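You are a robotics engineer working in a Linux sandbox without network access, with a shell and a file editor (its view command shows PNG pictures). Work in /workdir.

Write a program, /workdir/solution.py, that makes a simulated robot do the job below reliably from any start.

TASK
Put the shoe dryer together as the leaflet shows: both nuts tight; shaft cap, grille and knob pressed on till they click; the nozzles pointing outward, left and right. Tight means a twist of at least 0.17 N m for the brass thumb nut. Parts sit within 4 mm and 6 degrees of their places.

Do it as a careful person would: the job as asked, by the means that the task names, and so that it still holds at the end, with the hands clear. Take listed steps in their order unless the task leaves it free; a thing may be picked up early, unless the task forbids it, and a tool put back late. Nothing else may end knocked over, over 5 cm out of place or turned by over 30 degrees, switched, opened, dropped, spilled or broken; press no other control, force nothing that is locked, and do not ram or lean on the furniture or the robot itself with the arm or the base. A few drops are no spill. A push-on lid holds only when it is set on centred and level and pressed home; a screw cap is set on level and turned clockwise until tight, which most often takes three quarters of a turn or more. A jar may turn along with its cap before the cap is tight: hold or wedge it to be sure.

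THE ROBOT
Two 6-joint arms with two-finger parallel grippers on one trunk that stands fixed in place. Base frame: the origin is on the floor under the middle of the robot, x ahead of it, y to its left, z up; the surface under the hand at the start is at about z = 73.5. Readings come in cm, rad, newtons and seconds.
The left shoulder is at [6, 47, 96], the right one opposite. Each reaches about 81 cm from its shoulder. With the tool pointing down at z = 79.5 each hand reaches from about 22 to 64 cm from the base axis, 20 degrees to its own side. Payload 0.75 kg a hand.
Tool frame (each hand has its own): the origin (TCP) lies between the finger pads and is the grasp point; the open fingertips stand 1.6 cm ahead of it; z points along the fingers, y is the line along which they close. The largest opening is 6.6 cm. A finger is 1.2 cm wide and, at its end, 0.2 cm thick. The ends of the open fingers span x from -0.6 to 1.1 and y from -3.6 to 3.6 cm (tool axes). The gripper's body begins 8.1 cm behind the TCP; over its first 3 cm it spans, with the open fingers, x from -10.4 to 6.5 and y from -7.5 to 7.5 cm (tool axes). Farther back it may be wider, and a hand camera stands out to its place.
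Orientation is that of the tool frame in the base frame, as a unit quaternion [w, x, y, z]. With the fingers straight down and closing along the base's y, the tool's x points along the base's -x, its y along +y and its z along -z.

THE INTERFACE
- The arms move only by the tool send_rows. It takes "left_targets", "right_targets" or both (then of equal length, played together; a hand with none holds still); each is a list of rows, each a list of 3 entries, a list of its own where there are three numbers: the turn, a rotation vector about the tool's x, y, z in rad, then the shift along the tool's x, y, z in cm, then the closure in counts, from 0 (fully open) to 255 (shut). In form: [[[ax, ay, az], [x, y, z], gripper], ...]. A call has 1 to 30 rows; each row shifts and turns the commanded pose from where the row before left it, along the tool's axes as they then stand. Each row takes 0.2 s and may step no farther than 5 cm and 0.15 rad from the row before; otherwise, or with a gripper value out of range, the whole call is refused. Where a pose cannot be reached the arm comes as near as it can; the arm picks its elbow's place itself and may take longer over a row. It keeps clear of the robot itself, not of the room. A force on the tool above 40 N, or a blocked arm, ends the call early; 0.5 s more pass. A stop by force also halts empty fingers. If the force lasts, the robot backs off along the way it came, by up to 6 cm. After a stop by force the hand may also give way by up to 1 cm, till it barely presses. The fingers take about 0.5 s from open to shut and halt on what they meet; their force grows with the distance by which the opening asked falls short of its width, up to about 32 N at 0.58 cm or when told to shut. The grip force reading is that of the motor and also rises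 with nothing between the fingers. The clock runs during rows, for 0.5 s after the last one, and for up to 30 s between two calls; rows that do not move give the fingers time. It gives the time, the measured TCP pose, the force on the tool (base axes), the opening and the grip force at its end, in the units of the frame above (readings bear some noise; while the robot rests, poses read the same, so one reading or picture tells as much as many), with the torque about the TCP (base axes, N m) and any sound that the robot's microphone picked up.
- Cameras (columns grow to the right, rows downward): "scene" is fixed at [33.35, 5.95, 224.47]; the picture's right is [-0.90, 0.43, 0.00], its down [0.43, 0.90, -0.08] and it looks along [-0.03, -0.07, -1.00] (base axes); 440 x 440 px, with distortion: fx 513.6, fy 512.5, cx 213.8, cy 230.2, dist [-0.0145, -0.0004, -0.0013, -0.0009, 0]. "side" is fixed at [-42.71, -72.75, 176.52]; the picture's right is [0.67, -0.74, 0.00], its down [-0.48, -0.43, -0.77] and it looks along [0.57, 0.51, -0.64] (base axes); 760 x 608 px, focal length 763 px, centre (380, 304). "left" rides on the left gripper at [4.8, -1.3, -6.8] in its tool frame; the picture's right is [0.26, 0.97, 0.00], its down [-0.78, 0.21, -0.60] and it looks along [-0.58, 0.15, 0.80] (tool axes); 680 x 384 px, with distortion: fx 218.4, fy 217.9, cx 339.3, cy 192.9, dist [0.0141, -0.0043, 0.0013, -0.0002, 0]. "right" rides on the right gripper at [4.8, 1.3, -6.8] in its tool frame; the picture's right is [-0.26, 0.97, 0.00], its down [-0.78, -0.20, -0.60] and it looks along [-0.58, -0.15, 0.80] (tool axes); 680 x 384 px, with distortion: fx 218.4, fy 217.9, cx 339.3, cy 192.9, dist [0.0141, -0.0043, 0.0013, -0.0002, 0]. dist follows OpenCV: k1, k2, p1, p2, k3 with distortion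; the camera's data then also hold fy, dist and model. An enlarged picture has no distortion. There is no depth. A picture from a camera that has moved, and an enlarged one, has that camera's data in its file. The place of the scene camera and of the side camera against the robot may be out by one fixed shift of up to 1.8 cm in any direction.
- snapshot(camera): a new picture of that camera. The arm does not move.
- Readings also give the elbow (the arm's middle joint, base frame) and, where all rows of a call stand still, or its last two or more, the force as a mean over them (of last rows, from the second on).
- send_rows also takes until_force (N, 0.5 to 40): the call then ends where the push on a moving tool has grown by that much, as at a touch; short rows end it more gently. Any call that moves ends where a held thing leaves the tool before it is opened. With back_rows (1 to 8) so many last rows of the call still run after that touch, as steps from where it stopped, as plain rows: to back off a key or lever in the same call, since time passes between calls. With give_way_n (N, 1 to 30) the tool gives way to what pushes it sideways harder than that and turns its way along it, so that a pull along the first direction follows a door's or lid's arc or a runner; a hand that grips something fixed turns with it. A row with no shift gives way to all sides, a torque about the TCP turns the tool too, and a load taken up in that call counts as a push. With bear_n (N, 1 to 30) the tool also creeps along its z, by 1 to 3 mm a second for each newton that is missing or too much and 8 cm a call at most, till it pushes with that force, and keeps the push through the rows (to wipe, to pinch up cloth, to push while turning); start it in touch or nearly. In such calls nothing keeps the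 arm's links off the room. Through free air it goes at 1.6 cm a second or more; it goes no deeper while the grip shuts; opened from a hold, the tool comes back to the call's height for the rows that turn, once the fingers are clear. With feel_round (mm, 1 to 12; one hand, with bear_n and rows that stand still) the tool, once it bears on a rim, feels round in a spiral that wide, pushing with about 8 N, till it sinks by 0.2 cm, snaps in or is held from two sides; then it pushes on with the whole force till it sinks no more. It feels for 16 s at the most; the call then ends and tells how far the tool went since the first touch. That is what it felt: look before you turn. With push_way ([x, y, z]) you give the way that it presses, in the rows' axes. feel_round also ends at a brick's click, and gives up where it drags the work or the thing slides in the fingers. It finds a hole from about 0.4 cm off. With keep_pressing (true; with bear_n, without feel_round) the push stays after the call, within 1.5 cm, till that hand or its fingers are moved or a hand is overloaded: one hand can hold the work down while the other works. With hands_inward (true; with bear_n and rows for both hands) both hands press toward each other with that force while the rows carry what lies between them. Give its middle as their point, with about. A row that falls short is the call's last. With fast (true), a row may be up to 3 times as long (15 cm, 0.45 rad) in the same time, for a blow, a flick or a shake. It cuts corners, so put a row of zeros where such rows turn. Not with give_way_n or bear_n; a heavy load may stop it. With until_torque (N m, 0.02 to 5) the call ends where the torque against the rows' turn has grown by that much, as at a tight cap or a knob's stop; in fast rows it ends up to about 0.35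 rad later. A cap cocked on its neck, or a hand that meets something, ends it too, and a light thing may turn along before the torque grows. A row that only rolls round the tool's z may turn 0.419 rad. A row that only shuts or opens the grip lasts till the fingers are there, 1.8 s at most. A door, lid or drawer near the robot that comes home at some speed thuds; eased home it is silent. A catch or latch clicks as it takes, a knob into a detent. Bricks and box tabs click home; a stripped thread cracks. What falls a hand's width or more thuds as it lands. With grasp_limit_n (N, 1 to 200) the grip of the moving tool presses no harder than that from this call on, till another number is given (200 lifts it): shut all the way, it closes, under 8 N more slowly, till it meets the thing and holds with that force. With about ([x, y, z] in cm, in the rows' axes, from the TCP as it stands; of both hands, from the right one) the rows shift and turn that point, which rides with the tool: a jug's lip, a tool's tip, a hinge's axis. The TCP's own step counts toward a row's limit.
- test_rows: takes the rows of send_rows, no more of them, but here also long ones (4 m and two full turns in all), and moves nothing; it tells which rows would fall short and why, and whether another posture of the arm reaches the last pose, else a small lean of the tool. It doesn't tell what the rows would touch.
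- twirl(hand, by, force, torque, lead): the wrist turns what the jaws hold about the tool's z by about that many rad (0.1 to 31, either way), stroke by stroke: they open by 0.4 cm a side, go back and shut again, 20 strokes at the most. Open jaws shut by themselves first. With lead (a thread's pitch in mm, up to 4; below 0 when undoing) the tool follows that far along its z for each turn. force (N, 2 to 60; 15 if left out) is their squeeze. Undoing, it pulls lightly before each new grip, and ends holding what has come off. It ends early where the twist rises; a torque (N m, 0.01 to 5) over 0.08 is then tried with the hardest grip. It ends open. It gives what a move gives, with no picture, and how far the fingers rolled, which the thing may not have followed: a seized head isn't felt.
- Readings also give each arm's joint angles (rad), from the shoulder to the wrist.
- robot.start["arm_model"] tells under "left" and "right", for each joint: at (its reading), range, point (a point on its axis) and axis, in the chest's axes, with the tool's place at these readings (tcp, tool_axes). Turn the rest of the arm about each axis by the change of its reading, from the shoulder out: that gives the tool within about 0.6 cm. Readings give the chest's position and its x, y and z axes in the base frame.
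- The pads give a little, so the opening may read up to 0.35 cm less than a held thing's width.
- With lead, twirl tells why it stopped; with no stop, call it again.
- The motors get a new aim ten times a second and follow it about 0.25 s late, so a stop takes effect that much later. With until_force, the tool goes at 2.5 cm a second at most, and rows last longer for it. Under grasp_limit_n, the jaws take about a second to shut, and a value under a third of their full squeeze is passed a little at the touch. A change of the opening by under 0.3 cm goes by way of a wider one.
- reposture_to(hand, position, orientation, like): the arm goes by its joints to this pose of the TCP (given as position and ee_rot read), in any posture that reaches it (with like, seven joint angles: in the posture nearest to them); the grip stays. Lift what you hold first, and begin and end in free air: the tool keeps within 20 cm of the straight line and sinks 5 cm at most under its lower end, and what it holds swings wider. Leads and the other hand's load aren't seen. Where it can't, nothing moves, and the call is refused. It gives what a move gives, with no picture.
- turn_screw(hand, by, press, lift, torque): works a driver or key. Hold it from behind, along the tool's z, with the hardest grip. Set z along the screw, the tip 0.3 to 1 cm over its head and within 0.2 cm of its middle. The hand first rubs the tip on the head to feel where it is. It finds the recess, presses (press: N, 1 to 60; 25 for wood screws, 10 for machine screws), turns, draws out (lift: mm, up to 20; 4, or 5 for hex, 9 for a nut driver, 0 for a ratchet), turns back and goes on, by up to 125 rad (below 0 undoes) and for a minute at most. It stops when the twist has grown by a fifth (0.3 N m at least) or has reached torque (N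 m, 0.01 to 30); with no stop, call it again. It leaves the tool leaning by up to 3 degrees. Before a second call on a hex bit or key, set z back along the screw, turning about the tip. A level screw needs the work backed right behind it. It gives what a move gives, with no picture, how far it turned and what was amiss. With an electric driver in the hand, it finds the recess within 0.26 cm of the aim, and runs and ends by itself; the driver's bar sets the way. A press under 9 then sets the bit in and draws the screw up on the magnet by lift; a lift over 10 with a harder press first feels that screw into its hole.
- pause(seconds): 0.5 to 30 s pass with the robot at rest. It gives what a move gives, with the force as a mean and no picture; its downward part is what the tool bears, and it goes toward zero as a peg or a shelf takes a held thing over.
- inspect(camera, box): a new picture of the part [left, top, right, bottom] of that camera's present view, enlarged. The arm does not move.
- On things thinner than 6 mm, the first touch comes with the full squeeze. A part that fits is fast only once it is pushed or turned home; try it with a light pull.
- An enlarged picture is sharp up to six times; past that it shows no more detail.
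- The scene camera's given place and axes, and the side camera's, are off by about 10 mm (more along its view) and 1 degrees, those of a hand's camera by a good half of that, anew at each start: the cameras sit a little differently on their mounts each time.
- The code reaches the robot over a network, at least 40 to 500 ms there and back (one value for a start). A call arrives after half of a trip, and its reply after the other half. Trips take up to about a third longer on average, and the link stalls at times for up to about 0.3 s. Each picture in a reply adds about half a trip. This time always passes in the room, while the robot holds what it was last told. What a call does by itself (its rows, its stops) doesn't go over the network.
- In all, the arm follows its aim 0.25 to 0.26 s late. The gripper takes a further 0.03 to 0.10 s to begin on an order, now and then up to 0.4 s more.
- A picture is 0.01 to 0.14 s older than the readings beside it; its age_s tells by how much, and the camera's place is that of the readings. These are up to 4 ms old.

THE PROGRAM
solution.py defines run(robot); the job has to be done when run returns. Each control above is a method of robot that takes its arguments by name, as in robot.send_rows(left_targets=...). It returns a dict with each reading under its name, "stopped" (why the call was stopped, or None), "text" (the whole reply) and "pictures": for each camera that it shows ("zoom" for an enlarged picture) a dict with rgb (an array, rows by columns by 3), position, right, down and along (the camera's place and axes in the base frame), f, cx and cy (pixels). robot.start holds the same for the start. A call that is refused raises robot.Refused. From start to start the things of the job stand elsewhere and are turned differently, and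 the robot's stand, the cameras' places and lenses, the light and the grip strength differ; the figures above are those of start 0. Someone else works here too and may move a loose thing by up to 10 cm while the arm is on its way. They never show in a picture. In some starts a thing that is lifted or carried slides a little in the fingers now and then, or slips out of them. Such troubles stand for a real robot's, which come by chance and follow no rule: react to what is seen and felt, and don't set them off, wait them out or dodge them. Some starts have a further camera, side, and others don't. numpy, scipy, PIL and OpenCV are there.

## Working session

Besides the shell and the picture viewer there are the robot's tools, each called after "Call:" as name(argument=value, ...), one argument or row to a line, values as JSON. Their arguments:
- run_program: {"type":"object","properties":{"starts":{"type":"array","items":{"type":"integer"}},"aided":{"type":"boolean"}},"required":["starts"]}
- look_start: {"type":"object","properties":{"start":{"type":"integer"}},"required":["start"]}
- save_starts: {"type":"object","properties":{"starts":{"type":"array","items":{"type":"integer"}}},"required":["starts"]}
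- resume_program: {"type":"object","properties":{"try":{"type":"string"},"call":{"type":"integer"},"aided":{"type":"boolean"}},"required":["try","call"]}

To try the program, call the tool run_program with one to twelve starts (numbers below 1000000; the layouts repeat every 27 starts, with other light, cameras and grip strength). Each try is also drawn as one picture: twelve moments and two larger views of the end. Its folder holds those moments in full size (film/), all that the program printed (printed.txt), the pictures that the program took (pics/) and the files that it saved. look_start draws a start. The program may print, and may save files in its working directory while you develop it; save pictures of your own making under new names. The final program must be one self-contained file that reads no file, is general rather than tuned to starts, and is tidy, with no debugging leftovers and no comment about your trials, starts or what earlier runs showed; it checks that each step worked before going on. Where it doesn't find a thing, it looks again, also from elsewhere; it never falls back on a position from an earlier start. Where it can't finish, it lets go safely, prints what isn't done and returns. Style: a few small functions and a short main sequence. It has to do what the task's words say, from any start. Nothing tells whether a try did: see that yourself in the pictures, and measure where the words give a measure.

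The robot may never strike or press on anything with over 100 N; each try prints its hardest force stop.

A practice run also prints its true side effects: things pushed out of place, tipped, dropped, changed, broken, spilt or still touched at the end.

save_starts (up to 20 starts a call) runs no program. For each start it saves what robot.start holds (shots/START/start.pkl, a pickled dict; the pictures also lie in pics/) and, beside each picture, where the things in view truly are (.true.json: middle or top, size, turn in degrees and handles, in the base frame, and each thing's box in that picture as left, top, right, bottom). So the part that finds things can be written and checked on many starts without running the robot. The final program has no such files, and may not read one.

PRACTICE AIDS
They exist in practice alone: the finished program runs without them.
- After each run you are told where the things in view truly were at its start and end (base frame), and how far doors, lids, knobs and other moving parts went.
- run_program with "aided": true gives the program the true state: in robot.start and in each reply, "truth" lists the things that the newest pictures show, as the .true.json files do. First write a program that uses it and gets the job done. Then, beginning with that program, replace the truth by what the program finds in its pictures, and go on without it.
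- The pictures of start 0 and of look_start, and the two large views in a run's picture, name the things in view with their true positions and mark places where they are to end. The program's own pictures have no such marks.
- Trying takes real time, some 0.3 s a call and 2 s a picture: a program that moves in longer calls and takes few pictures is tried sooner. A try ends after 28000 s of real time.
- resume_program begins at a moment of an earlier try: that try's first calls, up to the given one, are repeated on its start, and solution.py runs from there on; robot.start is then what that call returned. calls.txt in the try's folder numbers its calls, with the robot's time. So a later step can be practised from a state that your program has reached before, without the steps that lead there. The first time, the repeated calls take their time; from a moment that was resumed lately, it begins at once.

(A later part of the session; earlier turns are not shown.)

```bash
cd /workdir; cat src/g_plan.py src/h_bench.py
```

```text
# ---------------------------------------------------------------- planning grips

Grip = collections.namedtuple("Grip", "width heights depth floor aside", defaults=[0.38])
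GRIPS = {  # what is pinched: its width, the heights to pinch at, how far out on the pads, the tips' lowest height
    "fan": Grip(5.4, [1.0], 0.9, 0.2),
    "cap": Grip(1.4, [0.75], 1.15, 0.25),
    "filter": Grip(0.8, [4.1], 0.8, 3.0),
    "pot": Grip(4.0, [2.9], 0.6, 1.5),
    "lid": Grip(5.1, [0.2], 1.45, 0.0),
    "nut": Grip(2.38, [1.1], 0.85, 0.25, 0.3),
    "grille": Grip(5.6, [0.75], 1.25, 0.38),
    "knob": Grip(2.4, [0.8], 1.1, 0.25),
    "long tube": Grip(3.4, [10.3, 8.0, 5.0], 0.4, 1.0),
    "short tube": Grip(3.4, [4.6, 2.6], 0.4, 0.8),
    "nozzle": Grip(3.44, [1.5], 0.7, 0.25),
}
WALL = Grip(0.4, [5.0], 0.6, 3.0)
ROUND = ("fan", "cap", "pot", "nut", "grille", "knob", "long tube", "short tube")
SNAPPING = ("cap", "grille", "knob")
DOWNWARD = about_y(math.pi)


class Thing:
    """A thing on the bench; slot is where it has been fitted, fast whether it clicked or is tight."""

    def __init__(self, kind, T):
        self.kind, self.shape, self.T, self.slot, self.fast = kind, SHAPES[kind], T, None, False

    def hulls(self, T=None):
        return [hull.moved(self.T if T is None else T) for hull in self.shape.hulls]

    def middle(self):
        return carry(self.T, self.shape.middle)


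class Terrain:
    """A height map of the bench, widened by growing margins, and tool poses that led to trouble."""

    CELL, LOW, SIZE = 0.2, np.array([-4, -95]), np.array([520, 950])
    MARGINS = (0, 0.2, 0.4, 0.8, 1.2, 1.8, 2.6, 3.6)

    def __init__(self, ground, hulls, failed=()):
        top, self.failed = ground.copy(), failed
        for hull in hulls:
            (i0, j0), (i1, j1) = self.cells(hull.corners.min(0)), self.cells(hull.corners.max(0)) + 1
            xy = self.LOW + self.CELL * (np.stack(np.mgrid[i0:i1, j0:j1], -1) + 0.5)
            planes = hull.planes[hull.planes[:, 2] > 0.05]
            roof = (-(xy @ planes[:, :2].T + planes[:, 3] - 0.1 * norm(planes[:, :2], axis=1)) / planes[:, 2]).min(-1)
            covered = np.zeros(roof.shape, np.uint8)
            cv2.fillConvexPoly(covered, cv2.convexHull((self.cells(hull.corners) - (i0, j0))[:, ::-1].astype(np.int32)), 1)
            np.maximum(top[i0:i1, j0:j1], np.minimum(roof, hull.corners[:, 2].max()) * covered, out=top[i0:i1, j0:j1])
        self.levels = [top]
        for k in range(1, round(self.MARGINS[-1] / self.CELL) + 1):
            top = cv2.dilate(top, cv2.getStructuringElement(cv2.MORPH_CROSS if k % 2 else cv2.MORPH_RECT, (3, 3)))
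            if round(k * self.CELL, 1) in self.MARGINS:
                self.levels.append(top)

    @classmethod
    def cells(cls, points):
        return np.clip(((points[..., :2] - cls.LOW) / cls.CELL).astype(int), 0, cls.SIZE - 1)

    def clearance(self, points):
        """The level room round each set of points; below zero where one lies in something."""
        index, z = self.cells(points) @ (self.SIZE[1], 1), points[..., 2]
        room = np.full(points.shape[:-2], -1.0)
        for margin, level in zip(self.MARGINS, self.levels):
            room[(z > level.take(index)).all(-1)] = margin
        return room

    def room(self, chain, tools, points):
        """The room round the hand's points, or none where the forearm has too little."""
        return np.where(self.clearance(chain.forearm(tools)) < 2.6, -1, self.clearance(points))


def carry_all(poses, points):
    return points @ np.swapaxes(poses[..., :3, :3], -1, -2) + poses[..., None, :3, 3]


def opening(kind, slack=1.8):
    return min(OPEN, GRIPS[kind].width + slack)


def pinch(grip, place, yaw, lean):
    """The tool's pose whose pads meet at place, leaning about the line along which they close."""
    T = pose(place, about_z(yaw) @ about_y(lean) @ DOWNWARD) @ pose((-grip.aside, 0, -grip.depth))
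    return shifted(T, UP * max(0, grip.floor - carry(T, hand_points(grip.width)[:12])[:, 2].min()))


@functools.cache
def grips_of(kind):
    """Tool poses in the thing's frame: one row for each way to hold it, one column for each
    turn of the thing that makes no difference."""
    grip, shape = GRIPS[kind], SHAPES[kind]
    leans = np.array([0, 7, 15, 22, 30, 37, 44, 50, 57, 65, 75, 90]) * DEG
    places, yaws, turns = [(0, 0, z) for z in grip.heights], [0], range(0, 360, 12)
    if kind == "nozzle":
        yaws, turns = np.arange(0, 360, 15) * DEG, [0]
    elif kind == "filter":
        turns = [0, 180]
    elif kind == "lid":
        places, yaws, turns = [(0, k * 4.93, grip.heights[0]) for k in (-1, 1)], [0, math.pi], [0]
    grips = [pinch(grip, *way) for way in itertools.product(places, yaws, np.r_[leans, -leans[1:]])]
    skin = np.r_[hand_points(opening(kind))[:48], hand_points(grip.width + 0.3)[48:]]
    if kind != "lid":
        grips = [G for G in grips if min(hull.gap(carry(G, skin)).min() for hull in shape.hulls) > 0.15]
    return np.array([[flat(0, 0, 0, a * DEG) @ G for a in turns] for G in grips])


def rests_of(kind, upright):
    """Attitudes in which a thing can be set down."""
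    turns = [flat(0, 0, 0, a * DEG) for a in (range(0, 360, 45) if kind in ("nozzle", "filter", "lid") else [0])]
    downs = FALLEN[kind][:2] if kind == "nozzle" and not upright else []
    return turns + [T @ pose(axes=between(np.array(down), -UP)) for T in turns for down in downs]


def backed(T, distance):
    return T @ pose((0, 0, -distance))


def efforts(chain, tools, terrain, width):
    """What it costs to go to these tool poses; infinite where they are out of reach or blocked."""
    cost = chain.strain(tools) + 2.5 * (1 + tools[..., 2, 2]) ** 0.5
    cost += 0.5 * chain.strain(tools + pose(3 * UP) - np.eye(4)).clip(0, 9)
    if terrain is not None:
        some = np.isfinite(cost)
        skin = hand_points(width)
        points = carry_all(tools[some], np.r_[skin, skin[skin[:, 2] < -14][::2] - (0, 0, 6)])
        points[:, 24:, 2] -= 0.4
        room = terrain.room(chain, tools[some], points)
        cost[some] += np.where(room < 0.2, np.inf, 1.5 / (room + 0.1).clip(0.1))
        for T in terrain.failed:
            unlike = ((tools - T) ** 2)[..., :3, :3].sum((-1, -2))
            cost += 3 * np.exp(-unlike / 0.3) * (norm((tools - T)[..., :3, 3], axis=-1) < 7)
    return cost


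def best_turns(chain, kind, T, terrain, slack=1.8):
    """For each grip of a thing at T: its least cost and the tool's pose for that."""
    tools = T @ grips_of(kind)
    cost = efforts(chain, tools, terrain, opening(kind, slack))
    return cost.min(1), tools[np.arange(len(tools)), cost.argmin(1)]


# ---------------------------------------------------------------- planning moves

Slot = collections.namedtuple("Slot", "kind place rim")
SLOTS = {  # each part's place on the housing, and the height at which it first meets its seat
    "fan": [Slot("fan", flat(0, 0, 1.8), 4.75)],
    "cap": [Slot("cap", flat(0, 0, 4.0), 4.75)],
    "filter": [Slot("filter", flat(x, y, 0.4, math.pi / 2), 3.4) for x, y in GUIDES],
    "pot": [Slot("pot", flat(x, y, 0.55), 1.5) for x, y in RINGS],
    "lid": [Slot("lid", flat(0, 0, RIM), 7.85)],
    "nut": [Slot("nut", flat(x, y, DECK), 7.85) for x, y in STUDS],
    "grille": [Slot("grille", flat(0, 0, DECK - 0.28), DECK)],
    "knob": [Slot("knob", flat(*TIMER, DECK), 7.3)],
    "tube": [Slot("long tube" if y > 0 else "short tube", flat(x, y, DECK), 8.6) for x, y in SPIGOTS],
    "nozzle": [Slot("nozzle", flat(x, y, z - 2.3, math.pi * (x < 0)), z)
               for x, y in SPIGOTS for z in [DECK + (14.2 if y > 0 else 8.2)]],
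}
Move = collections.namedtuple("Move", "cost thing side pick goal final")
NO_MOVE = Move(np.inf, None, None, None, None, False)


def cheapest(moves):
    return min(moves, key=lambda move: move.cost, default=NO_MOVE)


def box_gaps(T, points):
    """How far the points lie outside the footprint of a housing at T."""
    local = abs((points - T[..., None, :2, 3]) @ T[..., :2, :2]) - (13.5, 7.5)
    return norm(np.maximum(local, 0), axis=-1) + np.minimum(local.max(-1), 0)


class Bench:
    """What stands where, and how it can be moved."""

    def __init__(self, chains):
        self.chains, self.things, self.reserved, self.failed, self.ghosts = chains, [], [], [], []
        self.ground, self.table = np.full(Terrain.SIZE, TABLE - 0.1, np.float32), np.zeros(Terrain.SIZE, bool)
        self.grid = table_grid(Terrain.CELL, *[(a + 0.1, a + Terrain.CELL * n) for a, n in zip(Terrain.LOW, Terrain.SIZE)])

    def all(self, kind):
        return [thing for thing in self.things if thing.kind == kind]

    def loose(self, kind=None):
        return [t for t in self.things if t.kind in GRIPS and t.slot is None and kind in (None, t.kind)]

    def missing(self, kind):
        return KINDS[kind].count - len(self.all(kind))

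    @property
    def housing(self):
        return self.all("housing")[0]

    def fitted(self, slot):
        return next((thing for thing in self.things if thing.slot is slot), None)

    def on_housing(self, thing):
        return box_gaps(self.housing.T, thing.middle()[None, :2])[0] < 0.5

    def furnish(self):
        """Add the filters' stand, and lift the nozzles that stand on the rack."""
        filters = self.all("filter")
        if len(filters) == 2 and not self.all("stand") and norm(filters[0].middle() - filters[1].middle()) < 6:
            x, y, _ = (filters[0].middle() + filters[1].middle()) / 2
            self.things.append(Thing("stand", flat(x, y, TABLE, yaw_of(filters[0].T))))
        for rack, nozzle in itertools.product(self.all("rack"), self.loose("nozzle")):
            if norm(carry(rack.T, at_height(PEGS, 0)) - nozzle.T[:3, 3], axis=1).min() < 1.5 and nozzle.T[2, 2] > 0.98:
                nozzle.T[2, 3] = TABLE + 0.8

    def terrain(self, *without):
        hulls = [hull for thing in self.things if thing not in without for hull in thing.hulls()]
        return Terrain(self.ground, PLATFORM.hulls + hulls, self.failed)

    def options(self, kind, T, terrain, slack=1.8):
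        return {side: best_turns(chain, kind, T, terrain, slack) for side, chain in self.chains.items()}

    def seatings(self, kind, goal, terrain):
        """Per arm, the cost of seating a part with each grip."""
        leans = np.arccos(-grips_of(kind)[:, 0, 2, 2].clip(-1, 1))
        return {side: cost + leans for side, (cost, _) in self.options(kind, goal, terrain, 0.9).items()}

    def strokes(self, T, terrain):
        """The best way to spin a nut at T: its cost, the arm, the tool's first pose and the free angle."""
        spins, ways = np.linspace(-2.7, 2.7, 19), [(np.inf, None, None, 0)]
        for (side, chain), lean in itertools.product(self.chains.items(), (0, 3, 6)):
            x, y, _ = T[:3, 3] - chain.shoulder
            axis = pose(T[:3, 3] + 1.1 * UP, about_z(math.atan2(y, x)) @ about_y(-lean * DEG) @ DOWNWARD)
            tools = np.array([axis @ flat(0, 0, -0.95, spin) for spin in spins])
            cost = efforts(chain, tools, terrain, 3.8)
            for free, run in itertools.groupby(range(len(spins)), lambda k: cost[k] < np.inf):
                run = list(run)
                if free and len(run) > 4:
                    ways.append((cost[run].mean() + lean / 2 + 20 / len(run), side, tools[run[0]], np.ptp(spins[run])))
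        return min(ways, key=lambda way: way[0])

    def joined(self, thing, picks, puts, goal, final):
        moves = []
        for side, (cost, tools) in picks.items():
            best = np.argmin(cost + puts[side])
            moves.append(Move(cost[best] + puts[side][best], thing, side, tools[best], goal, final))
        return cheapest(moves)

    def direct(self, thing, goal, terrain):
        return self.joined(thing, self.options(thing.kind, thing.T, terrain),
                           self.seatings(thing.kind, goal, terrain), goal, True)

    def free_spots(self, thing, terrain, shun):
        """Roomy places on the table within easy reach, with what speaks against each."""
        bare = (terrain.levels[0] < TABLE) & self.table
        for T in self.reserved:
            bare &= box_gaps(T, self.grid[..., :2]) > 1.5
        room = Terrain.CELL * cv2.distanceTransform(bare.astype(np.uint8), cv2.DIST_L2, 3)[::8, ::8]
        places = self.grid[::8, ::8]
        room = room - norm(thing.shape.corners[:, :2], axis=1).max()
        far = np.min([norm(places - chain.shoulder, axis=2) for chain in self.chains.values()], 0)
        cost = 6 / room.clip(0.1, 6) + 0.15 * np.maximum(far - 60, 0) + 0.3 * np.maximum(27 - places[..., 0], 0)
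        cost[(room < 1.0) | (abs(places[..., 1]) > 54) | (far > 72)] = np.inf
        for place in shun:
            cost += 0.5 * np.maximum(16 - norm(places[..., :2] - place[:2], axis=2), 0)
        while np.isfinite(cost.min()):
            best = np.unravel_index(cost.argmin(), cost.shape)
            yield cost[best], places[best]
            cost[norm(places - places[best], axis=2) < 6] = np.inf

    def detour(self, thing, goals, terrain, shun=()):
        """The best move to a spot on the table from which the thing can go on to one of the goals."""
        kind, moves = thing.kind, []
        picks = self.options(kind, thing.T, terrain)
        if not any(np.isfinite(cost).any() for cost, _ in picks.values()):
            return NO_MOVE
        seats = [self.seatings(kind, goal, terrain) for goal in goals]
        for against, place in itertools.islice(self.free_spots(thing, terrain, shun), 24 if kind != "nozzle" else 9):
            for rest in rests_of(kind, thing.T[2, 2] > 0.9):
                T = resting(kind, shifted(rest, place), 0)
                puts = {side: cost for side, (cost, _) in self.options(kind, T, terrain).items()}
                move = self.joined(thing, picks, puts, T, False)
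                onward = min((puts[side] + seat[side]).min() for side in SIDES for seat in seats)
                moves.append(move._replace(cost=move.cost + against + min(onward, 30 - 5 * T[2, 2])))
        return cheapest(moves)

    def parking(self, thing, chain, held):
        """Where a held thing can be set down."""
        terrain = self.terrain(thing)
        spots = [(against, resting(thing.kind, shifted(rest, place), 0))
                 for against, place in itertools.islice(self.free_spots(thing, terrain, ()), 16)
                 for rest in rests_of(thing.kind, False)]
        turns = np.array([flat(0, 0, 0, a * DEG) for a in (range(0, 360, 12) if thing.kind in ROUND else [0])])
        return min(spots, key=lambda s: s[0] + efforts(chain, s[1] @ turns @ inv(held), terrain, opening(thing.kind)).min())[1]

    def goals(self, kind):
        base = self.reserved[-1] if self.reserved else self.housing.T
        return [base @ slot.place for slots in SLOTS.values() for slot in slots if slot.kind == kind]

    def blocker(self, thing, goal, spared):
        """A loose thing that is in the way of picking this one up, or of seating it."""
        def possible(without):
            terrain = self.terrain(thing, *without)
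            picks = self.options(thing.kind, thing.T, terrain)
            seats = [np.zeros(1)] if goal is None else self.seatings(thing.kind, goal, terrain).values()
            return min(cost.min() for cost, _ in picks.values()) + min(cost.min() for cost in seats) < 22

        ends = [thing.middle()] + ([] if goal is None else [goal[:3, 3]])
        others = sorted((t for t in self.loose() if t not in spared and t.kind not in ("lid", "filter")),
                        key=lambda t: min(norm(t.middle() - end) for end in ends))[:8]
        if possible([]) or not possible(others):
            return None
        return next((t for t in others if possible([t])), None) or next(
            t for k, t in enumerate(others) if possible(others[:k + 1]))

    def aside(self, thing, shun, spared=()):
        """The next move toward getting a thing out of the way."""
        move = self.detour(thing, self.goals(thing.kind), self.terrain(thing), shun)
        other = None if move.cost < np.inf or len(spared) > 3 else self.blocker(thing, None, [thing, *spared])
        return self.aside(other, [thing.middle(), *shun], [thing, *spared]) if other else move

    def next_move(self, slot):
        """The next move toward filling a slot."""
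        goal, things = self.housing.T @ slot.place, self.loose(slot.kind)
        move = cheapest(self.direct(thing, goal, self.terrain(thing)) for thing in things)
        if move.cost < 15:
            return move
        staged = cheapest(self.detour(thing, [goal], self.terrain(thing)) for thing in things)
        if move.cost < np.inf or staged.cost < 25:
            return move if move.cost < staged.cost + 3 else staged
        for thing in things:
            other = self.blocker(thing, goal, [thing])
            aside = self.aside(other, [thing.middle(), goal[:3, 3]], [thing]) if other else NO_MOVE
            if aside.cost < np.inf:
                return aside
        return staged

    def handiness(self, T):
        """How hard the stiff jobs are with the housing at T."""
        total = sum(self.strokes(T @ slot.place, None)[0] for slot in SLOTS["nut"])
        for slot in SLOTS["filter"] + SLOTS["lid"]:
            seats = self.seatings(slot.kind, T @ slot.place, None)
            total += min(seats[side].min() for side in self.fetchers[slot.kind])
        return total

    def tugs(self, T, terrain):
        """The best way to slide the housing to T by the wall that leads."""
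        way = self.housing.T[:3, :3].T @ (T[:3, 3] - self.housing.T[:3, 3])
        reach = abs(way[:2]) / (13.3, 7.3)
        place = np.clip(way[:2] / reach.max(), (-13.3, -5.3) if reach[0] > reach[1] else (-11.3, -7.3), None)
        place = np.minimum(place, (13.3, 5.3) if reach[0] > reach[1] else (11.3, 7.3))
        yaws = np.array([0, math.pi]) + math.pi / 2 * (reach[0] > reach[1])
        grips = np.array([pinch(WALL, (*place, WALL.heights[0]), yaw, lean * DEG) for yaw in yaws for lean in range(-50, 51, 10)])
        moves = []
        for side, chain in self.chains.items():
            cost = efforts(chain, self.housing.T @ grips, terrain, 2.2) + efforts(chain, T @ grips, None, 2.2)
            moves.append(Move(cost.min(), self.housing, side, self.housing.T @ grips[cost.argmin()], T, False))
        return cheapest(moves)

    def swept(self, T):
        return [shifted(self.housing.T, k * (T - self.housing.T)[:3, 3]) for k in np.linspace(0, 1, 9)]

    def in_path(self, T, points):
        gaps = box_gaps(np.array(self.swept(T)), points[:, :2]).min(1)
        return gaps[1:].min() < min(gaps[0] - 0.1, 1.5)

    def best_site(self):
        """Where the housing should stand so that the arms can do every step."""
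        start = self.housing.T
        fixed = self.terrain(*self.loose(), *self.all("stand"))
        self.fetchers = {kind: [side for side, (cost, _) in self.options(kind, self.all(kind)[0].T, fixed).items()
                                if cost.min() < 8] or SIDES for kind in ("filter", "lid")}
        clutter = self.grid[::3, ::3][((self.ground > TABLE + 1) | ~self.table)[::3, ::3]]
        clutter = clutter[norm(clutter - start[:3, 3], axis=1) < 45]
        outlines = {t: carry(t.T, np.r_[t.shape.corners, t.shape.edges[::2, :3]]) for t in self.things if t is not self.housing}
        sites = [(self.handiness(start), start)]
        for dx, dy in itertools.product(np.arange(-24, 4, 1.5), np.arange(-18, 24, 1.5)):
            T = shifted(start, (dx, dy, 0))
            cost = 2 + 0.05 * math.hypot(dx, dy) + (self.handiness(T) if math.hypot(dx, dy) > 2 else np.inf)
            if cost < np.inf and not self.in_path(T, clutter):
                cost += sum(np.inf if t.kind not in GRIPS or t.kind in ("lid", "filter") else 2.5
                            for t, points in outlines.items() if self.in_path(T, points))
                sites.append((cost, T))
        sites = sorted((site for site in sites if site[0] < np.inf), key=lambda site: site[0])[:25]
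        ranked = [(cost + (0 if T is start else 0.3 * self.tugs(T, fixed).cost), T) for cost, T in sites]
        return min(((cost + self.shut_in(T), T) for cost, T in sorted(ranked, key=lambda s: s[0])[:8]),
                   key=lambda site: site[0], default=(0, start))[1]

    def shut_in(self, T):
        """A penalty for loose things that a housing at T would keep from being picked up."""
        hulls = [h for t in self.all("rack") for h in t.hulls()] + self.housing.hulls(T)
        terrain = Terrain(self.ground, PLATFORM.hulls + hulls)
        near = [t for t in self.loose() if 1.5 < box_gaps(T, t.middle()[None, :2])[0] < 14 and t.T[0, 3] > T[0, 3]]
        costs = [min(cost.min() for cost, _ in self.options(t.kind, t.T, terrain).values()) for t in near]
        return sum(np.clip(cost - 5, 0, 25) for cost in costs)
```

```bash
cd /workdir; cat src/i_cell.py src/k_job.py
```

```text
# ---------------------------------------------------------------- looking round and getting about

def mosaic(robot, name):
    """A fixed camera's view at three times its size, put together from enlarged parts."""
    height, width = robot.start["pictures"][name]["rgb"].shape[:2]
    w, h = width // 3 + 2, height // 3 + 2
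    tiles = [robot.inspect(camera=name, box=[u, v, u + w, v + h])["pictures"]["zoom"]
             for u in (0, (width - w) // 2, width - w) for v in (0, (height - h) // 2, height - h)]
    whole = dict(tiles[0], rgb=np.zeros((3 * height, 3 * width, 3), np.uint8), f=3 * robot.start["pictures"][name]["f"])
    whole["cx"], whole["cy"] = (tiles[0][c] * whole["f"] / tiles[0]["f"] for c in ("cx", "cy"))
    for tile in tiles:
        k = whole["f"] / tile["f"]
        place = np.array([[k, 0, whole["cx"] - k * tile["cx"]], [0, k, whole["cy"] - k * tile["cy"]]])
        cv2.warpAffine(tile["rgb"], place, (3 * width, 3 * height), whole["rgb"], cv2.INTER_LINEAR, cv2.BORDER_TRANSPARENT)
    return whole


def gazes(target, distances):
    """Tool poses that point at a place from above."""
    return np.array([pose(target, about_z(way * DEG) @ about_y(lean * DEG) @ about_z(spin * DEG) @ DOWNWARD) @ pose((0, 0, -far))
                     for far in distances for lean in (0, 15, 30, 45) for way in range(0, 360 if lean else 1, 30)
                     for spin in range(0, 360, 30)])


class Cell:
    """The robot at its bench."""

    def __init__(self, robot):
        self.robot, self.calibration = robot, Calibration(robot.start)
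        self.arms = {side: Arm(robot, side, self.calibration) for side in SIDES}
        self.bench, self.busy, self.edge = Bench(self.calibration.chains), None, None

    def rest_pose(self, arm):
        return pose((24, math.copysign(66, arm.chain.shoulder[1]), 106), DOWNWARD)

    def use(self, side):
        """Hand out one arm, with the other out of its way; with no side, both are."""
        if self.busy not in (None, side):
            self.travel(self.arms[self.busy], self.rest_pose(self.arms[self.busy]))
        self.busy = side
        return self.arms.get(side)

    def rising(self, arm, T, height):
        """Joint angles from T upward, drawn in where the arm's reach ends."""
        path = []
        for rise in np.arange(2, height + 1, 2):
            P = shifted(T, rise * UP)
            wrist = arm.chain.wrist(P)
            most = math.sqrt(max(58.5, norm(arm.chain.wrist(T))) ** 2 - wrist[2] ** 2)
            path.append(arm.joints_for(shifted(P, np.r_[wrist[:2] * min(0, most / norm(wrist[:2]) - 1), 0])))
        return path

    def travel(self, arm, T):
        """Go to T up, across and down, by the roomiest way."""
        terrain = self.bench.terrain(arm.load)
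        points = hand_points(round(arm.width, 1))
        if arm.load:
            points = np.r_[points, carry(arm.held, np.r_[arm.load.shape.corners, arm.load.shape.edges[::6, :3]])]

        def risk(path, spare):
            if not path:
                return 0
            tools = np.array([arm.tool(q) for q in path])
            room = terrain.room(arm.chain, tools, carry_all(tools, points) - spare * UP)
            return np.where(room < 0, 50, 1 / (room + 0.2) - 0.26).sum() + 0.03 * len(path)

        ups, downs = ([[q] + self.rising(arm, P, h) for h in (0, 4, 8, 12, 18, 24)]
                      for q, P in ((arm.q, arm.tool()), (arm.joints_for(T), T)))
        ups, downs = ([(risk(path[1:], 0), path) for path in paths] for paths in (ups, downs))
        ways = []
        for (up_risk, up), (down_risk, down) in itertools.product(ups, downs):
            across = steps_between(up[-1], down[-1], STRIDE)
            ways.append((up_risk + down_risk + risk(up[-1:] + across, 2.5), up[1:] + across + down[-2::-1]))
        cost, path = min(ways, key=lambda way: way[0])
        print("  travel", arm.side, T[:3, 3], "risk", round(cost, 1), len(path))  #dbg
        stopped = arm.follow(path)
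        if stopped:
            raise Trouble(f"the {arm.side} arm was stopped: {stopped}")

    def screened(self, view, *without):
        """The view, knowing what else stands in it."""
        view.blockers += [hull for thing in self.bench.things if thing not in without for hull in thing.hulls()]
        return view

    def shift_housing(self, T):
        """Take T as the housing's pose; what is fitted goes with it."""
        change = T @ inv(self.bench.housing.T)
        for thing in self.bench.things:
            if thing.slot or thing.kind == "housing":
                thing.T = change @ thing.T

    def landmark(self, view):
        """The shape that the housing shows by now, and the view to see it in."""
        lid = [thing for thing in self.bench.all("lid") if thing.slot]
        return SHAPES["closed housing" if lid else "housing"], self.screened(view, self.bench.housing, *lid)

    def fit_housing(self, view, reaches):
        """The housing's pose in a view, looked for ever farther from where it was."""
        (shape, view), T, fits = self.landmark(view), self.bench.housing.T, []
        for reach in reaches:
            unsure = doubt(0.3 + reach / 3, 0.5 + reach / 2) if view.eye[2] < 150 else doubt((3, 3, 0.05), (0.1, 0.1, 6))
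            fits += [locate(shape, [view], T @ flat(0, 0, 0, yaw * DEG), unsure, reach)
                     for yaw in ([0, -6, 6] if reach > 3 else [0])]
            most = max(fit.count for fit in fits)
            fit = max(fits, key=lambda fit: fit.score * (fit.count > 0.6 * most))
            if fit.score > 0.45:
                break
        print("  housing", round(fit.score, 2), fit.count, offset(fit.T, T)[:3], offset(fit.T, T)[3:] / DEG)  #dbg
        show(view, (shape, fit.T))  #dbg
        return fit

    def sight_housing(self, arm, reaches=(1, 4)):
        """Improve the calibration and the housing's place from the hand camera's view."""
        view = arm.look()
        fit = self.fit_housing(view, reaches)
        if fit.count < 100 or fit.score < 0.2:
            if fit.count > 200 and reaches[0] < 3:
                raise Trouble("the housing is not where it was")
        elif fit.score > 0.32:
            self.calibration.see_housing(arm.side, arm.q, view, fit)
            self.shift_housing(self.calibration.housing())
            arm.note(arm.reply)
            return True
        return False

    def study_housing(self, side, views, reach):
        """Look at the housing in postures that differ widely."""
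        arm, tools = self.use(side), gazes(carry(self.bench.housing.T, (0, 0, 4)), (20, 25))
        cost = efforts(arm.chain, tools + pose(-6 * UP) - np.eye(4), self.bench.terrain(), OPEN) + arm.chain.strain(tools)
        spins = arm.chain.joints(tools)[:, 5]
        cost += 0.5 * abs(spins - arm.q[5])
        for _ in range(views + 3):
            best = cost.argmin()
            self.travel(arm, tools[best])
            cost += 3 * np.exp(-((spins - spins[best]) / 0.9) ** 2)
            if self.sight_housing(arm, [reach]):
                views, reach = views - 1, min(reach, 3)
                if not views:
                    return
        raise Trouble(f"the {side} hand's camera does not find the housing")

    def overview(self):
        """The scene camera's view, with the arms out of it."""
        self.use(None)
        blockers = PLATFORM.hulls + [hull for arm in self.arms.values() for hull in arm.hulls()]
        view = Survey(mosaic(self.robot, "scene"), self.calibration.camera("scene"), blockers)
        view.edge = self.edge = self.edge or view.table_edge()
        view.ghosts = self.bench.ghosts
        return view

    def calibrate(self):
        """Find the housing, and tune the cameras and both arms on it."""
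        for arm in self.arms.values():
            arm.swing(shifted(arm.tool(), 6 * UP))
            arm.swing(self.rest_pose(arm))
            arm.find_fingers()
        view = self.overview()
        T = next(iter(view.take("housing", 1)), None)
        if T is None:
            T = self.search("housing").T
        self.calibration.doubt_housing(0, 0, T)
        view.blockers = []
        self.calibration.see_housing("scene", None, view, refine(SHAPES["housing"], [view], T, T, doubt(1, 1)))
        self.bench.things = [Thing("housing", T)]
        for side in reversed(SIDES):
            self.study_housing(side, 2, 9)

    def take_stock(self):
        """See whether the housing has moved, and find all loose things on the table anew."""
        bench, view = self.bench, self.overview()
        bench.things = [thing for thing in bench.things if thing not in bench.loose() or bench.on_housing(thing)]
        fit = self.fit_housing(view, (2, 12))
        change = offset(fit.T, bench.housing.T)
        if fit.score > 0.2 and (norm(change[:2]) > 0.8 or abs(change[5]) > 2 * DEG):
            self.calibration.doubt_housing(1.0, 2 * DEG, fit.T)
            self.shift_housing(self.calibration.housing())
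        view.claim([hull for thing in bench.things if thing.kind not in ("rack", "stand") for hull in thing.hulls()])
        for kind in list(KINDS)[1:]:
            if bench.missing(kind):
                bench.things += [Thing(kind, T) for T in view.take(kind, bench.missing(kind))]
            if kind == "lid":
                view.claim_backdrop()
        bench.furnish()
        view.claim([hull for thing in bench.things for hull in thing.hulls()])
        bench.ground, bench.table = view.clutter(bench.grid)

    def peer(self, place, distances):
        """Bring a hand's camera over a place; tell the arm."""
        tools, terrain = gazes(place, distances) @ pose((distances[0] / 5, 0, 0)), self.bench.terrain()
        costs = {side: efforts(arm.chain, tools + pose(-3 * UP) - np.eye(4), terrain, OPEN) + arm.chain.strain(tools)
                 + 0.5 * (side != self.busy) for side, arm in self.arms.items()}
        side = min(costs, key=lambda side: costs[side].min())
        if costs[side].min() == np.inf:
            raise Trouble("no hand can get a view of the place")
        arm = self.use(side)
        arm.closure = 0
        self.travel(arm, tools[costs[side].argmin()])
        return arm

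    def scan(self, arm, kind, near, level=0.0):
        """Look for one more thing of this kind in the hand camera's view, at a level over the table."""
        view = self.screened(arm.look(kind=Survey), *[t for t in self.bench.things if level and t.kind in ("housing", "lid")])
        view.claim(view.blockers)
        view.edge, view.level, view.ghosts = self.edge, level, self.bench.ghosts
        found = [Thing(kind, T) for T in view.take(kind, 1, near)]
        show(view, *[(t.shape, t.T) for t in found])  #dbg
        self.bench.things += found
        return found

    def search(self, kind):
        """Go over the whole table with the hands' cameras for a thing that the fixed one does not show."""
        for x, y in [(32, 0), (34, 24), (34, 46), (56, 36), (56, 10), (56, -16), (56, -42), (34, -50), (34, -26)]:
            place = np.array([x, y, TABLE])
            for thing in self.scan(self.peer(place, (18, 24, 30)), kind, (place, 24)):
                return thing
        raise Trouble(f"no {kind} is to be seen")


# ---------------------------------------------------------------- the job

def carry_out(cell, move, slot=None):
    if move.cost == np.inf:
        raise Trouble("there is no way to get at the part")
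    print("MOVE", move.thing.kind, move.side, move.final, round(move.cost, 1), move.pick[:3, 3], move.pick[:3, 2], move.goal[:3, 3])  #dbg
    if move.final and slot.kind == "lid":
        arm = cell.use(move.side)
        cell.travel(arm, shifted(move.goal @ inv(move.thing.T) @ move.pick, 5 * UP))
        cell.sight_housing(arm)
    arm = pick(cell, move)
    if move.final:
        mount(cell, arm, slot)
    else:
        put_down(cell, arm, move.goal)


def free_hands(cell):
    """Set down whatever is held."""
    for arm in cell.arms.values():
        if arm.load:
            put_down(cell, arm, cell.bench.parking(arm.load, arm.chain, arm.held))
        elif arm.width < 1.5:
            arm.grip(1.8)


def look_for_lost(cell, thing, slot):
    """Look from close by for a thing that was lost over the housing: in its slot, then beside it."""
    bench, place = cell.bench, thing.middle()
    level = FEET + (DECK if bench.fitted(SLOTS["lid"][0]) else RIM if thing.kind == "lid" else 0.55)
    thing.slot = None
    if slot and slot.kind == thing.kind:
        thing.T = goal_for(cell, slot, thing.T)
        arm = cell.peer(thing.middle(), np.array([6, 9, 13]) + thing.shape.radius)
        if confirm(cell, arm, thing, slot):
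            return bench.things.append(thing)
    place[2] = TABLE + level
    cell.scan(cell.peer(place, (14, 18, 24)), thing.kind, (bench.housing.middle(), 15), level)


def recover(cell, lost, slot):
    """After trouble: empty the hands, and find out where everything is."""
    free_hands(cell)
    while lost:
        thing = lost.pop()
        if thing in cell.bench.things:
            cell.bench.things.remove(thing)
        if box_gaps(cell.bench.housing.T, thing.middle()[None, :2])[0] < 2 and thing.T[2, 3] > TABLE + 0.3:
            look_for_lost(cell, thing, slot)
    cell.take_stock()


def persist(cell, step, done, slot=None):
    """Repeat a step till it is done."""
    troubles, lost, shaken = 0, [], False
    for _ in range(20):
        try:
            if shaken:
                recover(cell, lost, slot)
            if done():
                return
            shaken = False
            step()
        except Trouble as trouble:
            print("Trouble:", trouble)
            troubles, shaken = troubles + 1, True
            lost += [trouble.lost] if trouble.lost else []
            cell.bench.failed += [cell.arms[cell.busy].tool()] if cell.busy else []
            if troubles > 6:
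                raise
    raise Trouble("the parts keep being in each other's way")


def bring_in_reach(cell):
    """Clear a way and slide the housing to where the arms can do every step."""
    bench = cell.bench
    for kind in ("lid", "filter"):
        if not bench.all(kind):
            cell.search(kind)
    site = bench.best_site()
    bench.reserved = bench.swept(site)
    print("SITE", bench.housing.T[:3, 3], site[:3, 3])  #dbg

    def step():
        way = [thing for thing in bench.loose() if bench.in_path(site, carry(thing.T, thing.shape.corners))]
        carry_out(cell, cheapest(bench.aside(thing, []) for thing in way)) if way else tug(cell, site)

    persist(cell, step, lambda: norm((bench.housing.T - site)[:2, 3]) < 1.5)
    bench.reserved = []


def is_done(bench, slot):
    thing = bench.fitted(slot)
    return thing is not None and (thing.fast or slot.kind != "nut")


def fill(cell, slot):
    def step():
        if cell.bench.fitted(slot):
            return tighten(cell, cell.bench.fitted(slot))
        if not cell.bench.loose(slot.kind):
            cell.search(slot.kind)
        carry_out(cell, cell.bench.next_move(slot), slot)

    persist(cell, step, lambda: is_done(cell.bench, slot), slot)
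    print("== done", slot.kind, "call", cell.robot.n, "cpu", round(time.process_time()), "wall", round(time.time() - T0))  #dbg


def in_order(cell, slots):
    """Those far from the right shoulder first, and of these the low ones."""
    shoulder = cell.arms["right"].chain.shoulder
    return sorted(slots, key=lambda s: (-norm((cell.bench.housing.T @ s.place)[:2, 3] - shoulder[:2]) // 8, s.rim))


def review(cell):
    """See from above that no nozzle has been brushed since it was put on; look closer at any that seems so."""
    bench, view = cell.bench, cell.overview()
    housing = cell.fit_housing(view, (2,)).T
    for slot in SLOTS["nozzle"]:
        nozzle, T = bench.fitted(slot), housing @ slot.place
        view.blockers = [hull for thing in bench.things if thing is not nozzle for hull in thing.hulls()]
        fit = locate(nozzle.shape, [view], T, doubt((1, 1, 0.1), (1, 1, 15)), 1.0)
        print("  REVIEW", round(fit.score, 2), offset(fit.T, T) * np.r_[1, 1, 1, [1 / DEG] * 3])  #dbg
        if fit.score < 0.25 or abs(offset(fit.T, T)[5]) > 4 * DEG:
            bench.things.remove(nozzle)
            look_for_lost(cell, nozzle, slot)
            fill(cell, slot)


def stand_down(cell):
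    """Leave the hands empty and clear, as far as that can be done."""
    for step in (free_hands, free_hands, lambda cell: cell.use(None)):
        try:
            step(cell)
        except (Trouble, cell.robot.Refused) as trouble:
            print("Trouble:", trouble)


def run(robot):
    cell = Cell(robot)
    try:
        cell.calibrate()
        cell.take_stock()
        save(cell, "survey")  #dbg
        bring_in_reach(cell)
        for slots in SLOTS.values():
            for slot in in_order(cell, slots):
                fill(cell, slot)
        review(cell)
    except (Trouble, robot.Refused) as trouble:
        print("Stopped:", trouble)
    stand_down(cell)
    undone = [slot.kind for slots in SLOTS.values() for slot in slots if not is_done(cell.bench, slot)]
    print("Not done: " + ", ".join(undone) if undone else "The shoe dryer is put together.")
```

```bash
cd /workdir; cat src/j_hands.py
```

```text
# ---------------------------------------------------------------- picking up and putting on

def unspun(kind, T, like):
    """A round thing's pose T, turned about its axis to be nearest to another."""
    return pose(T[:3, 3], between(like[:3, 2], T[:3, 2]) @ like[:3, :3]) if kind in ROUND else T


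def hover_over(thing, tool):
    """The tool drawn back till its fingertips are clear of the thing."""
    return backed(tool, 3.6 - carry(inv(tool) @ thing.T, thing.shape.corners)[:, 2].min())


def track(cell, arm, thing, reach, tilt=0.7, guesses=()):
    """Measure a resting thing's pose from close by; tell whether it was seen."""
    view = cell.screened(arm.look(thing.middle(), thing.shape.radius + reach), thing)
    tilt, fits = 8 if thing.kind == "nozzle" else tilt, []
    nearer = unit(view.eye - thing.middle())
    for T in [*guesses, thing.T, shifted(thing.T, 0.7 * nearer), shifted(thing.T, -0.7 * nearer)]:
        fits.append(locate(thing.shape, [view], T, doubt((2, 2, 0.3), (tilt, tilt, 15)), reach))
        if fits[-1].score > 0.55 and len(fits) > len(guesses):
            break
    fit = max(fits, key=lambda fit: fit.score * (fit.count >= 40))
    print("  track", thing.kind, round(fit.score, 2), fit.count, offset(fit.T, thing.T)[:3], offset(fit.T, thing.T)[3:] / DEG)  #dbg
    show(view, (thing.shape, fit.T))  #dbg
    if fit.score < 0.37 or fit.count < 40:
        return False
    thing.T = unspun(thing.kind, fit.T, thing.T)
    return True


def check_hold(arm, view=None, reach=0.6):
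    """Measure how the load sits in the fingers."""
    thing, axes = arm.load, arm.tool()[:3, :3]
    view = view or arm.look(thing.middle(), thing.shape.radius + 0.6)
    fit = locate(thing.shape, [view], thing.T, doubt((0.4, 0.15, 0.3), (2, 5, 3), axes), reach)
    if fit.score < 0.45:
        slid = [locate(thing.shape, [view], T, doubt((1, 0.15, 1), (2, 15, 5), axes), 1.5)
                for a in (0, -15, 15) for T in [nudged(thing.T, np.r_[0, 0, 0, a * DEG * axes[:, 1]], carry(arm.tool(), UP))]]
        fit = max([fit] + slid, key=lambda f: f.score * min(1, f.count / (fit.count + 1)) + 0.08 * (f is fit))
    print("  hold", round(fit.score, 2), fit.count, arm.width, offset(inv(arm.tool()) @ fit.T, arm.held) * np.r_[1, 1, 1, [1 / DEG] * 3])  #dbg
    show(view, (thing.shape, fit.T))  #dbg
    if fit.score > 0.3:
        thing.T = unspun(thing.kind, fit.T, thing.T)
        arm.held = inv(arm.tool()) @ thing.T


def reach_for(cell, arm, thing, tool):
    """Bring the open fingers round a thing, watching it on the way."""
    grip, tilt = inv(thing.T) @ tool, 5 if cell.bench.on_housing(thing) else 0.7
    arm.closure = closure_for(opening(thing.kind))
    cell.travel(arm, shifted(hover_over(thing, tool), UP))
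    for look, reach in enumerate((2.0, 1.0, 0.6, 0.6)):
        before = thing.middle()
        if not track(cell, arm, thing, reach, tilt):
            cell.bench.ghosts.append(thing)
            raise Trouble(f"the {thing.kind} is not where it was", thing)
        arm.glide(hover_over(thing, thing.T @ grip))
        if look and norm(thing.middle() - before) < 0.3:
            break
    arm.glide(backed(thing.T @ grip, 1.4), 1.0, until_force=12)
    if arm.ease(thing.T @ grip, 8) > 0.6:
        arm.glide(hover_over(thing, arm.tool()), 1.0)
        raise Trouble(f"the fingers do not get round the {thing.kind}")
    print("  at pick", offset(arm.tool(), thing.T @ grip)[:3])  #dbg


def pick(cell, move):
    arm, thing = cell.use(move.side), move.thing
    reach_for(cell, arm, thing, move.pick)
    arm.load, arm.held = thing, inv(arm.tool()) @ thing.T
    arm.grip(0)
    arm.follow(cell.rising(arm, arm.tool(), 4))
    check_hold(arm)
    return arm


def tool_for(cell, arm, goal):
    """The tool's pose that brings the load to the goal, in the handiest of its like turns."""
    kind = arm.load.kind
    turns = range(0, 360, 6) if kind in ROUND else [0, 180] if kind == "filter" else [0]
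    tools = np.array([goal @ flat(0, 0, 0, a * DEG) @ inv(arm.held) for a in turns])
    for terrain, lift in ((cell.bench.terrain(arm.load), 0), (cell.bench.terrain(arm.load), 0.8), (None, 0.8)):
        cost = efforts(arm.chain, tools + pose(lift * UP) - np.eye(4), terrain, opening(kind, 0.9))
        if cost.min() < np.inf:
            return tools[cost.argmin()]
    return tools[norm(arm.chain.wrist(tools), axis=1).argmin()]


def goal_for(cell, slot, like):
    """The slot's pose, in the one of its equal turns that is nearest to another pose."""
    goals = [cell.bench.housing.T @ slot.place @ flat(0, 0, 0, a) for a in (0, math.pi * (slot.kind == "filter"))]
    return unspun(slot.kind, min(goals, key=lambda T: norm(T - like)), like)


def sight_seat(cell, arm, slot):
    """The slot's pose and the load's, measured in one enlarged view."""
    goal = goal_for(cell, slot, arm.load.T)
    rim = shifted(goal, UP * (slot.rim - slot.place[2, 3]))[:3, 3]
    view = arm.look((rim + arm.load.middle()) / 2, arm.load.shape.radius + 1.5 + norm(rim - arm.load.middle()) / 2)
    check_hold(arm, view, 0.3)
    if slot.kind == "nozzle":
        base = min((t for t in cell.bench.things if t.slot and "tube" in t.kind), key=lambda t: norm(t.T[:2, 3] - goal[:2, 3]))
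        shape, view, unsure, reach = base.shape, cell.screened(view, base), doubt((0.4, 0.4, 0.15), 0.7), 0.8
    else:
        base, (shape, view), unsure, reach = cell.bench.housing, cell.landmark(view), doubt((0.15, 0.15, 0.05), 0.2), 0.3
    fit = locate(shape, [view], base.T, unsure, reach)
    seen = unspun(base.kind, fit.T, base.T) @ inv(base.T) @ goal if fit.score > 0.3 else goal
    print("  seat", round(fit.score, 2), fit.count, offset(seen, goal)[:3], "load off", offset(arm.load.T, seen) * np.r_[1, 1, 1, [1 / DEG] * 3])  #dbg
    show(view, (shape, fit.T))  #dbg
    return seen


def creep(arm, goal, lift):
    """Lower the load in small steps, steering it over its seat and feeling round; tell whether it went in."""
    calm, touches, arm.snapped = arm.force[2], 0, False
    for k in range(45):
        miss, push = offset(goal, arm.load.T), arm.force[2] - calm
        height = -miss[2] - lift
        print("     ", k, -miss[:2], round(height, 2), arm.force, miss[3:] / DEG)  #dbg
        if arm.snapped or height < -0.35 or touches > (16 if lift > 0.5 else 5):
            break
        touches += touches > 0 or push > 3 and height < 0.4
        aside = min(0.06 + 0.01 * touches, 0.2) * (touches > 2) * np.array([math.cos(0.7 * touches), math.sin(0.7 * touches)])
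        sink = -max(0.14, 0.3 * height) if push < 3.5 else 0.05 * (push > 8)
        arm.nudge(np.r_[0.7 * (miss[:2] + aside), sink, 0.3 * miss[3:]], arm.load.T[:3, 3])
    return arm.snapped or height < (-0.2 if lift > 0.5 else 0.2)


def press(arm, goal, lift):
    """Push the load down till it clicks or sits; tell whether it is in."""
    thing = arm.load
    if not arm.snapped and lift > 0.5:
        arm.ease(shifted(goal, -0.3 * UP) @ inv(arm.held), 6)
    for force in range(6, 36 if thing.kind in SNAPPING else 12, 2):
        if arm.snapped or thing.kind not in SNAPPING and thing.T[2, 3] < goal[2, 3] + 0.25 + 0.6 * (thing.kind == "nut"):
            break
        arm.bear(force * UP, arm.held[:3, 3])
        print("   press", force, offset(arm.load.T, goal)[:3], arm.force, arm.lag / DEG)  #dbg
    if thing.kind in SNAPPING:
        thing.fast = arm.snapped
        return thing.fast
    check_hold(arm)
    print("   in", offset(arm.load.T, goal)[:3])  #dbg
    return thing.T[2, 3] < goal[2, 3] + lift - 0.45


def let_go(cell, arm):
    """Open as wide as there is room, and draw back."""
    thing, arm.load = arm.load, None
    terrain = cell.bench.terrain(thing)
    arm.relax()
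    roomy = [slack for slack in (1.5, 2.0, 2.6) if terrain.clearance(
        carry(shifted(arm.tool(), 0.4 * UP), hand_points(opening(thing.kind, slack)))) >= 0.4]
    arm.grip(opening(thing.kind, max(roomy, default=1.0)))
    arm.glide(hover_over(thing, arm.tool()), 1.0)


def put_down(cell, arm, goal):
    thing, tool = arm.load, tool_for(cell, arm, goal)
    goal = tool @ arm.held
    cell.travel(arm, shifted(tool, 3 * UP))
    check_hold(arm)
    arm.glide(shifted(goal, UP) @ inv(arm.held), 1.0, until_force=10)
    if arm.ease(shifted(goal, -0.8 * UP) @ inv(arm.held), 4) > 1.8:
        raise Trouble(f"something keeps the {thing.kind} off the table")
    let_go(cell, arm)
    if not track(cell, arm, thing, 1.5):
        raise Trouble(f"the {thing.kind} did not stay where it was put", thing)


def insert(cell, arm, slot):
    """Bring the load to its slot and put it in."""
    lift = slot.rim - slot.place[2, 3]
    cell.travel(arm, shifted(tool_for(cell, arm, cell.bench.housing.T @ slot.place), UP * (lift + 3)))
    for _ in range(3):
        cell.sight_housing(arm)
        arm.glide(shifted(sight_seat(cell, arm, slot), UP * (lift + 0.8)) @ inv(arm.held), 0.7)
        goal = sight_seat(cell, arm, slot)
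        cell.calibration.doubt_housing(0.1, 0.2 * DEG)
        if creep(arm, goal, lift) and press(arm, goal, lift):
            return
        arm.glide(shifted(arm.tool(), UP * (goal[2, 3] + lift + 3 - arm.load.T[2, 3])), 0.7)
    raise Trouble(f"the {slot.kind} does not go in")


def confirm(cell, arm, thing, slot):
    """Look at a thing that should be in its slot, and note it as fitted if it is; tell whether it was seen."""
    before = thing.T
    cell.sight_housing(arm)
    goal = goal_for(cell, slot, before)
    if not thing.fast and not track(cell, arm, thing, 1.0, 4, [goal]):
        return False
    miss = offset(thing.T, goal_for(cell, slot, thing.T), thing.shape.middle)
    print("  FINAL", thing.kind, thing.fast, miss * np.r_[1, 1, 1, [1 / DEG] * 3])  #dbg
    sits = norm(miss[:2]) < 0.8 and miss[2] < (1.05 if slot.kind == "nut" else 0.5) and abs(miss[3:]).max() < 4.5 * DEG
    if thing.fast or sits and slot.kind not in SNAPPING:
        thing.slot, thing.T = slot, goal_for(cell, slot, thing.T)
    return True


def mount(cell, arm, slot):
    """Fit the load into its slot, let go and see that it sits."""
    thing = arm.load
    insert(cell, arm, slot)
    let_go(cell, arm)
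    if not confirm(cell, arm, thing, slot):
        raise Trouble(f"the {thing.kind} is not to be seen in its place", thing)
    if not thing.slot:
        raise Trouble(f"the {thing.kind} does not sit right")


def run_down(cell, arm, nut, grip, angle):
    """Spin a nut down its stud in long strokes with a light grip, till it resists."""
    first = arm.q[5]
    for _ in range(math.ceil(44 / angle)):
        arm.grip(2.1)
        arm.nudge(np.array([0, 0, -0.1, 0, 0, 0]), nut.middle())
        stopped = arm.spin(angle, until_torque=0.1)
        print("   stroke", arm.q[5], arm.force, arm.reply[arm.side + "_moment"], arm.width, str(stopped)[:60])  #dbg
        arm.grip(3.8)
        arm.spin(first - arm.q[5])
        if not track(cell, arm, nut, 0.5):
            raise Trouble("the nut is not on its stud", nut)
        print("   nut", offset(nut.T, goal_for(cell, nut.slot, nut.T))[:3], "tool", offset(arm.tool(), shifted(grip, nut.T[:3, 3]))[:3])  #dbg
        if norm((arm.tool() - grip)[:3, 3] - nut.T[:3, 3]) > 0.2:
            arm.ease(shifted(grip, nut.T[:3, 3]), 8)
        if stopped:
            return


def tighten(cell, nut):
    """Run a nut down and twist it tight."""
    nut.T = shifted(goal_for(cell, nut.slot, nut.T), 0.5 * UP)
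    cost, side, tool, angle = cell.bench.strokes(nut.T, cell.bench.terrain(nut))
    if cost == np.inf:
        raise Trouble("no hand gets over the nut")
    arm, grip = cell.use(side), shifted(tool, -nut.T[:3, 3])
    print("TIGHTEN", side, round(cost, 1), angle, tool[:3, 2])  #dbg
    reach_for(cell, arm, nut, tool)
    run_down(cell, arm, nut, grip, angle)
    arm.spin(angle / 3)
    for _ in range(6):
        arm.note(cell.robot.twirl(hand=side, by=3, lead=1.0, torque=0.25))
        print("   twirl", arm.reply["stopped"], arm.reply.get("fingers rolled"), arm.q[5], arm.width, (arm.tool()[:3, 3] - nut.T[:3, 3]))  #dbg
        if arm.reply["stopped"]:
            break
    tight, arm.lag = "twist" in (arm.reply["stopped"] or ""), np.zeros(6)
    arm.grip(4.4)
    arm.glide(hover_over(nut, arm.tool()), 1.0)
    cell.calibration.doubt_housing(0.3, 1 * DEG)
    cell.sight_housing(arm)
    seat = goal_for(cell, nut.slot, nut.T)
    if not track(cell, arm, nut, 1.0, 0.7, [seat]):
        raise Trouble("the nut is not on its stud", nut)
    print("  TIGHT", tight, offset(nut.T, seat)[:3])  #dbg
    nut.fast, nut.T = tight and nut.T[2, 3] < seat[2, 3] + 0.35, seat
    if not nut.fast:
        raise Trouble("the nut is not tight yet")


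def tug(cell, site):
    """Slide the housing to the site by one of its walls."""
    housing, move = cell.bench.housing, cell.bench.tugs(site, cell.bench.terrain())
    if move.cost == np.inf:
        raise Trouble("no hand gets at the housing's wall")
    arm, grip = cell.use(move.side), inv(housing.T) @ move.pick
    arm.closure = closure_for(2.2)
    cell.travel(arm, backed(move.pick, 5))
    cell.sight_housing(arm)
    arm.glide(backed(housing.T @ grip, 3))
    if arm.ease(housing.T @ grip, 8) < 0.7:
        arm.grip(0)
        grip = inv(housing.T) @ arm.tool()
        arm.glide(site @ grip, 1.0)
        print("  tugged", offset(arm.tool(), site @ grip) * np.r_[1, 1, 1, [1 / DEG] * 3], arm.force, arm.reply["stopped"])  #dbg
        arm.relax()
        cell.calibration.doubt_housing(1.5, 6 * DEG, arm.tool() @ inv(grip))
        cell.shift_housing(cell.calibration.housing())
        arm.grip(2.2)
    arm.glide(backed(arm.tool(), 5))
    cell.study_housing(move.side, 1, 5)
```

```bash
cd /workdir; sleep 120; cat v/t20a.log v/t20b.log
```

```text
0: H(42,-5)->(33,-3) h=7 [19s] ~knob ~nut ~fan tug r3 | r0 l15 l22 l0 l0 l30 l0 l15 l30 r0 r0 r22 r7 r0 r30 r7 r29 r7 r12 extra=3 34s
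1: H(50,-9)->(50,-9) h=inf [16s] r7 r7 ~filter r15 ~filter r0 r30 r22 l44 r22 r0 r7 r15 r37 r30 r37 r37 r44 r33 r46 FAIL:nozzle extra=2 24s
2: H(44,6)->(41,8) h=3 [21s] tug l3 | ~fan l0 l7 l0 l0 l0 l15 l0 l0 l0 l15 l0 r65 r50 r44 r15 r44(c12) ~nozzle ~nozzle ~nozzle ~nozzle ~nozzle ~nozzle LOOP:nozzle r22 r36 extra=7 49s
14: H(48,-10)->(48,-10) h=inf [17s] r7 l44 ~filter r15 ~filter r0 r22 r22(c12) l37 r15 FAIL:nut r0 ~nozzle r22 r30 r15 r37 r0 r37 r21 r3 ~nozzle ~nozzle ~nozzle ~nozzle ~nozzle ~nozzle LOOP:nozzle extra=9 44s
15: H(50,-2)->(50,-2) h=inf [18s] r22 r22 l22(c13) ~filter r15 l15 r7 l22 l44 r7 r22 r44 r44 l30 r44 r0 r52(c13) r37 r29 r32 extra=1 23s
```

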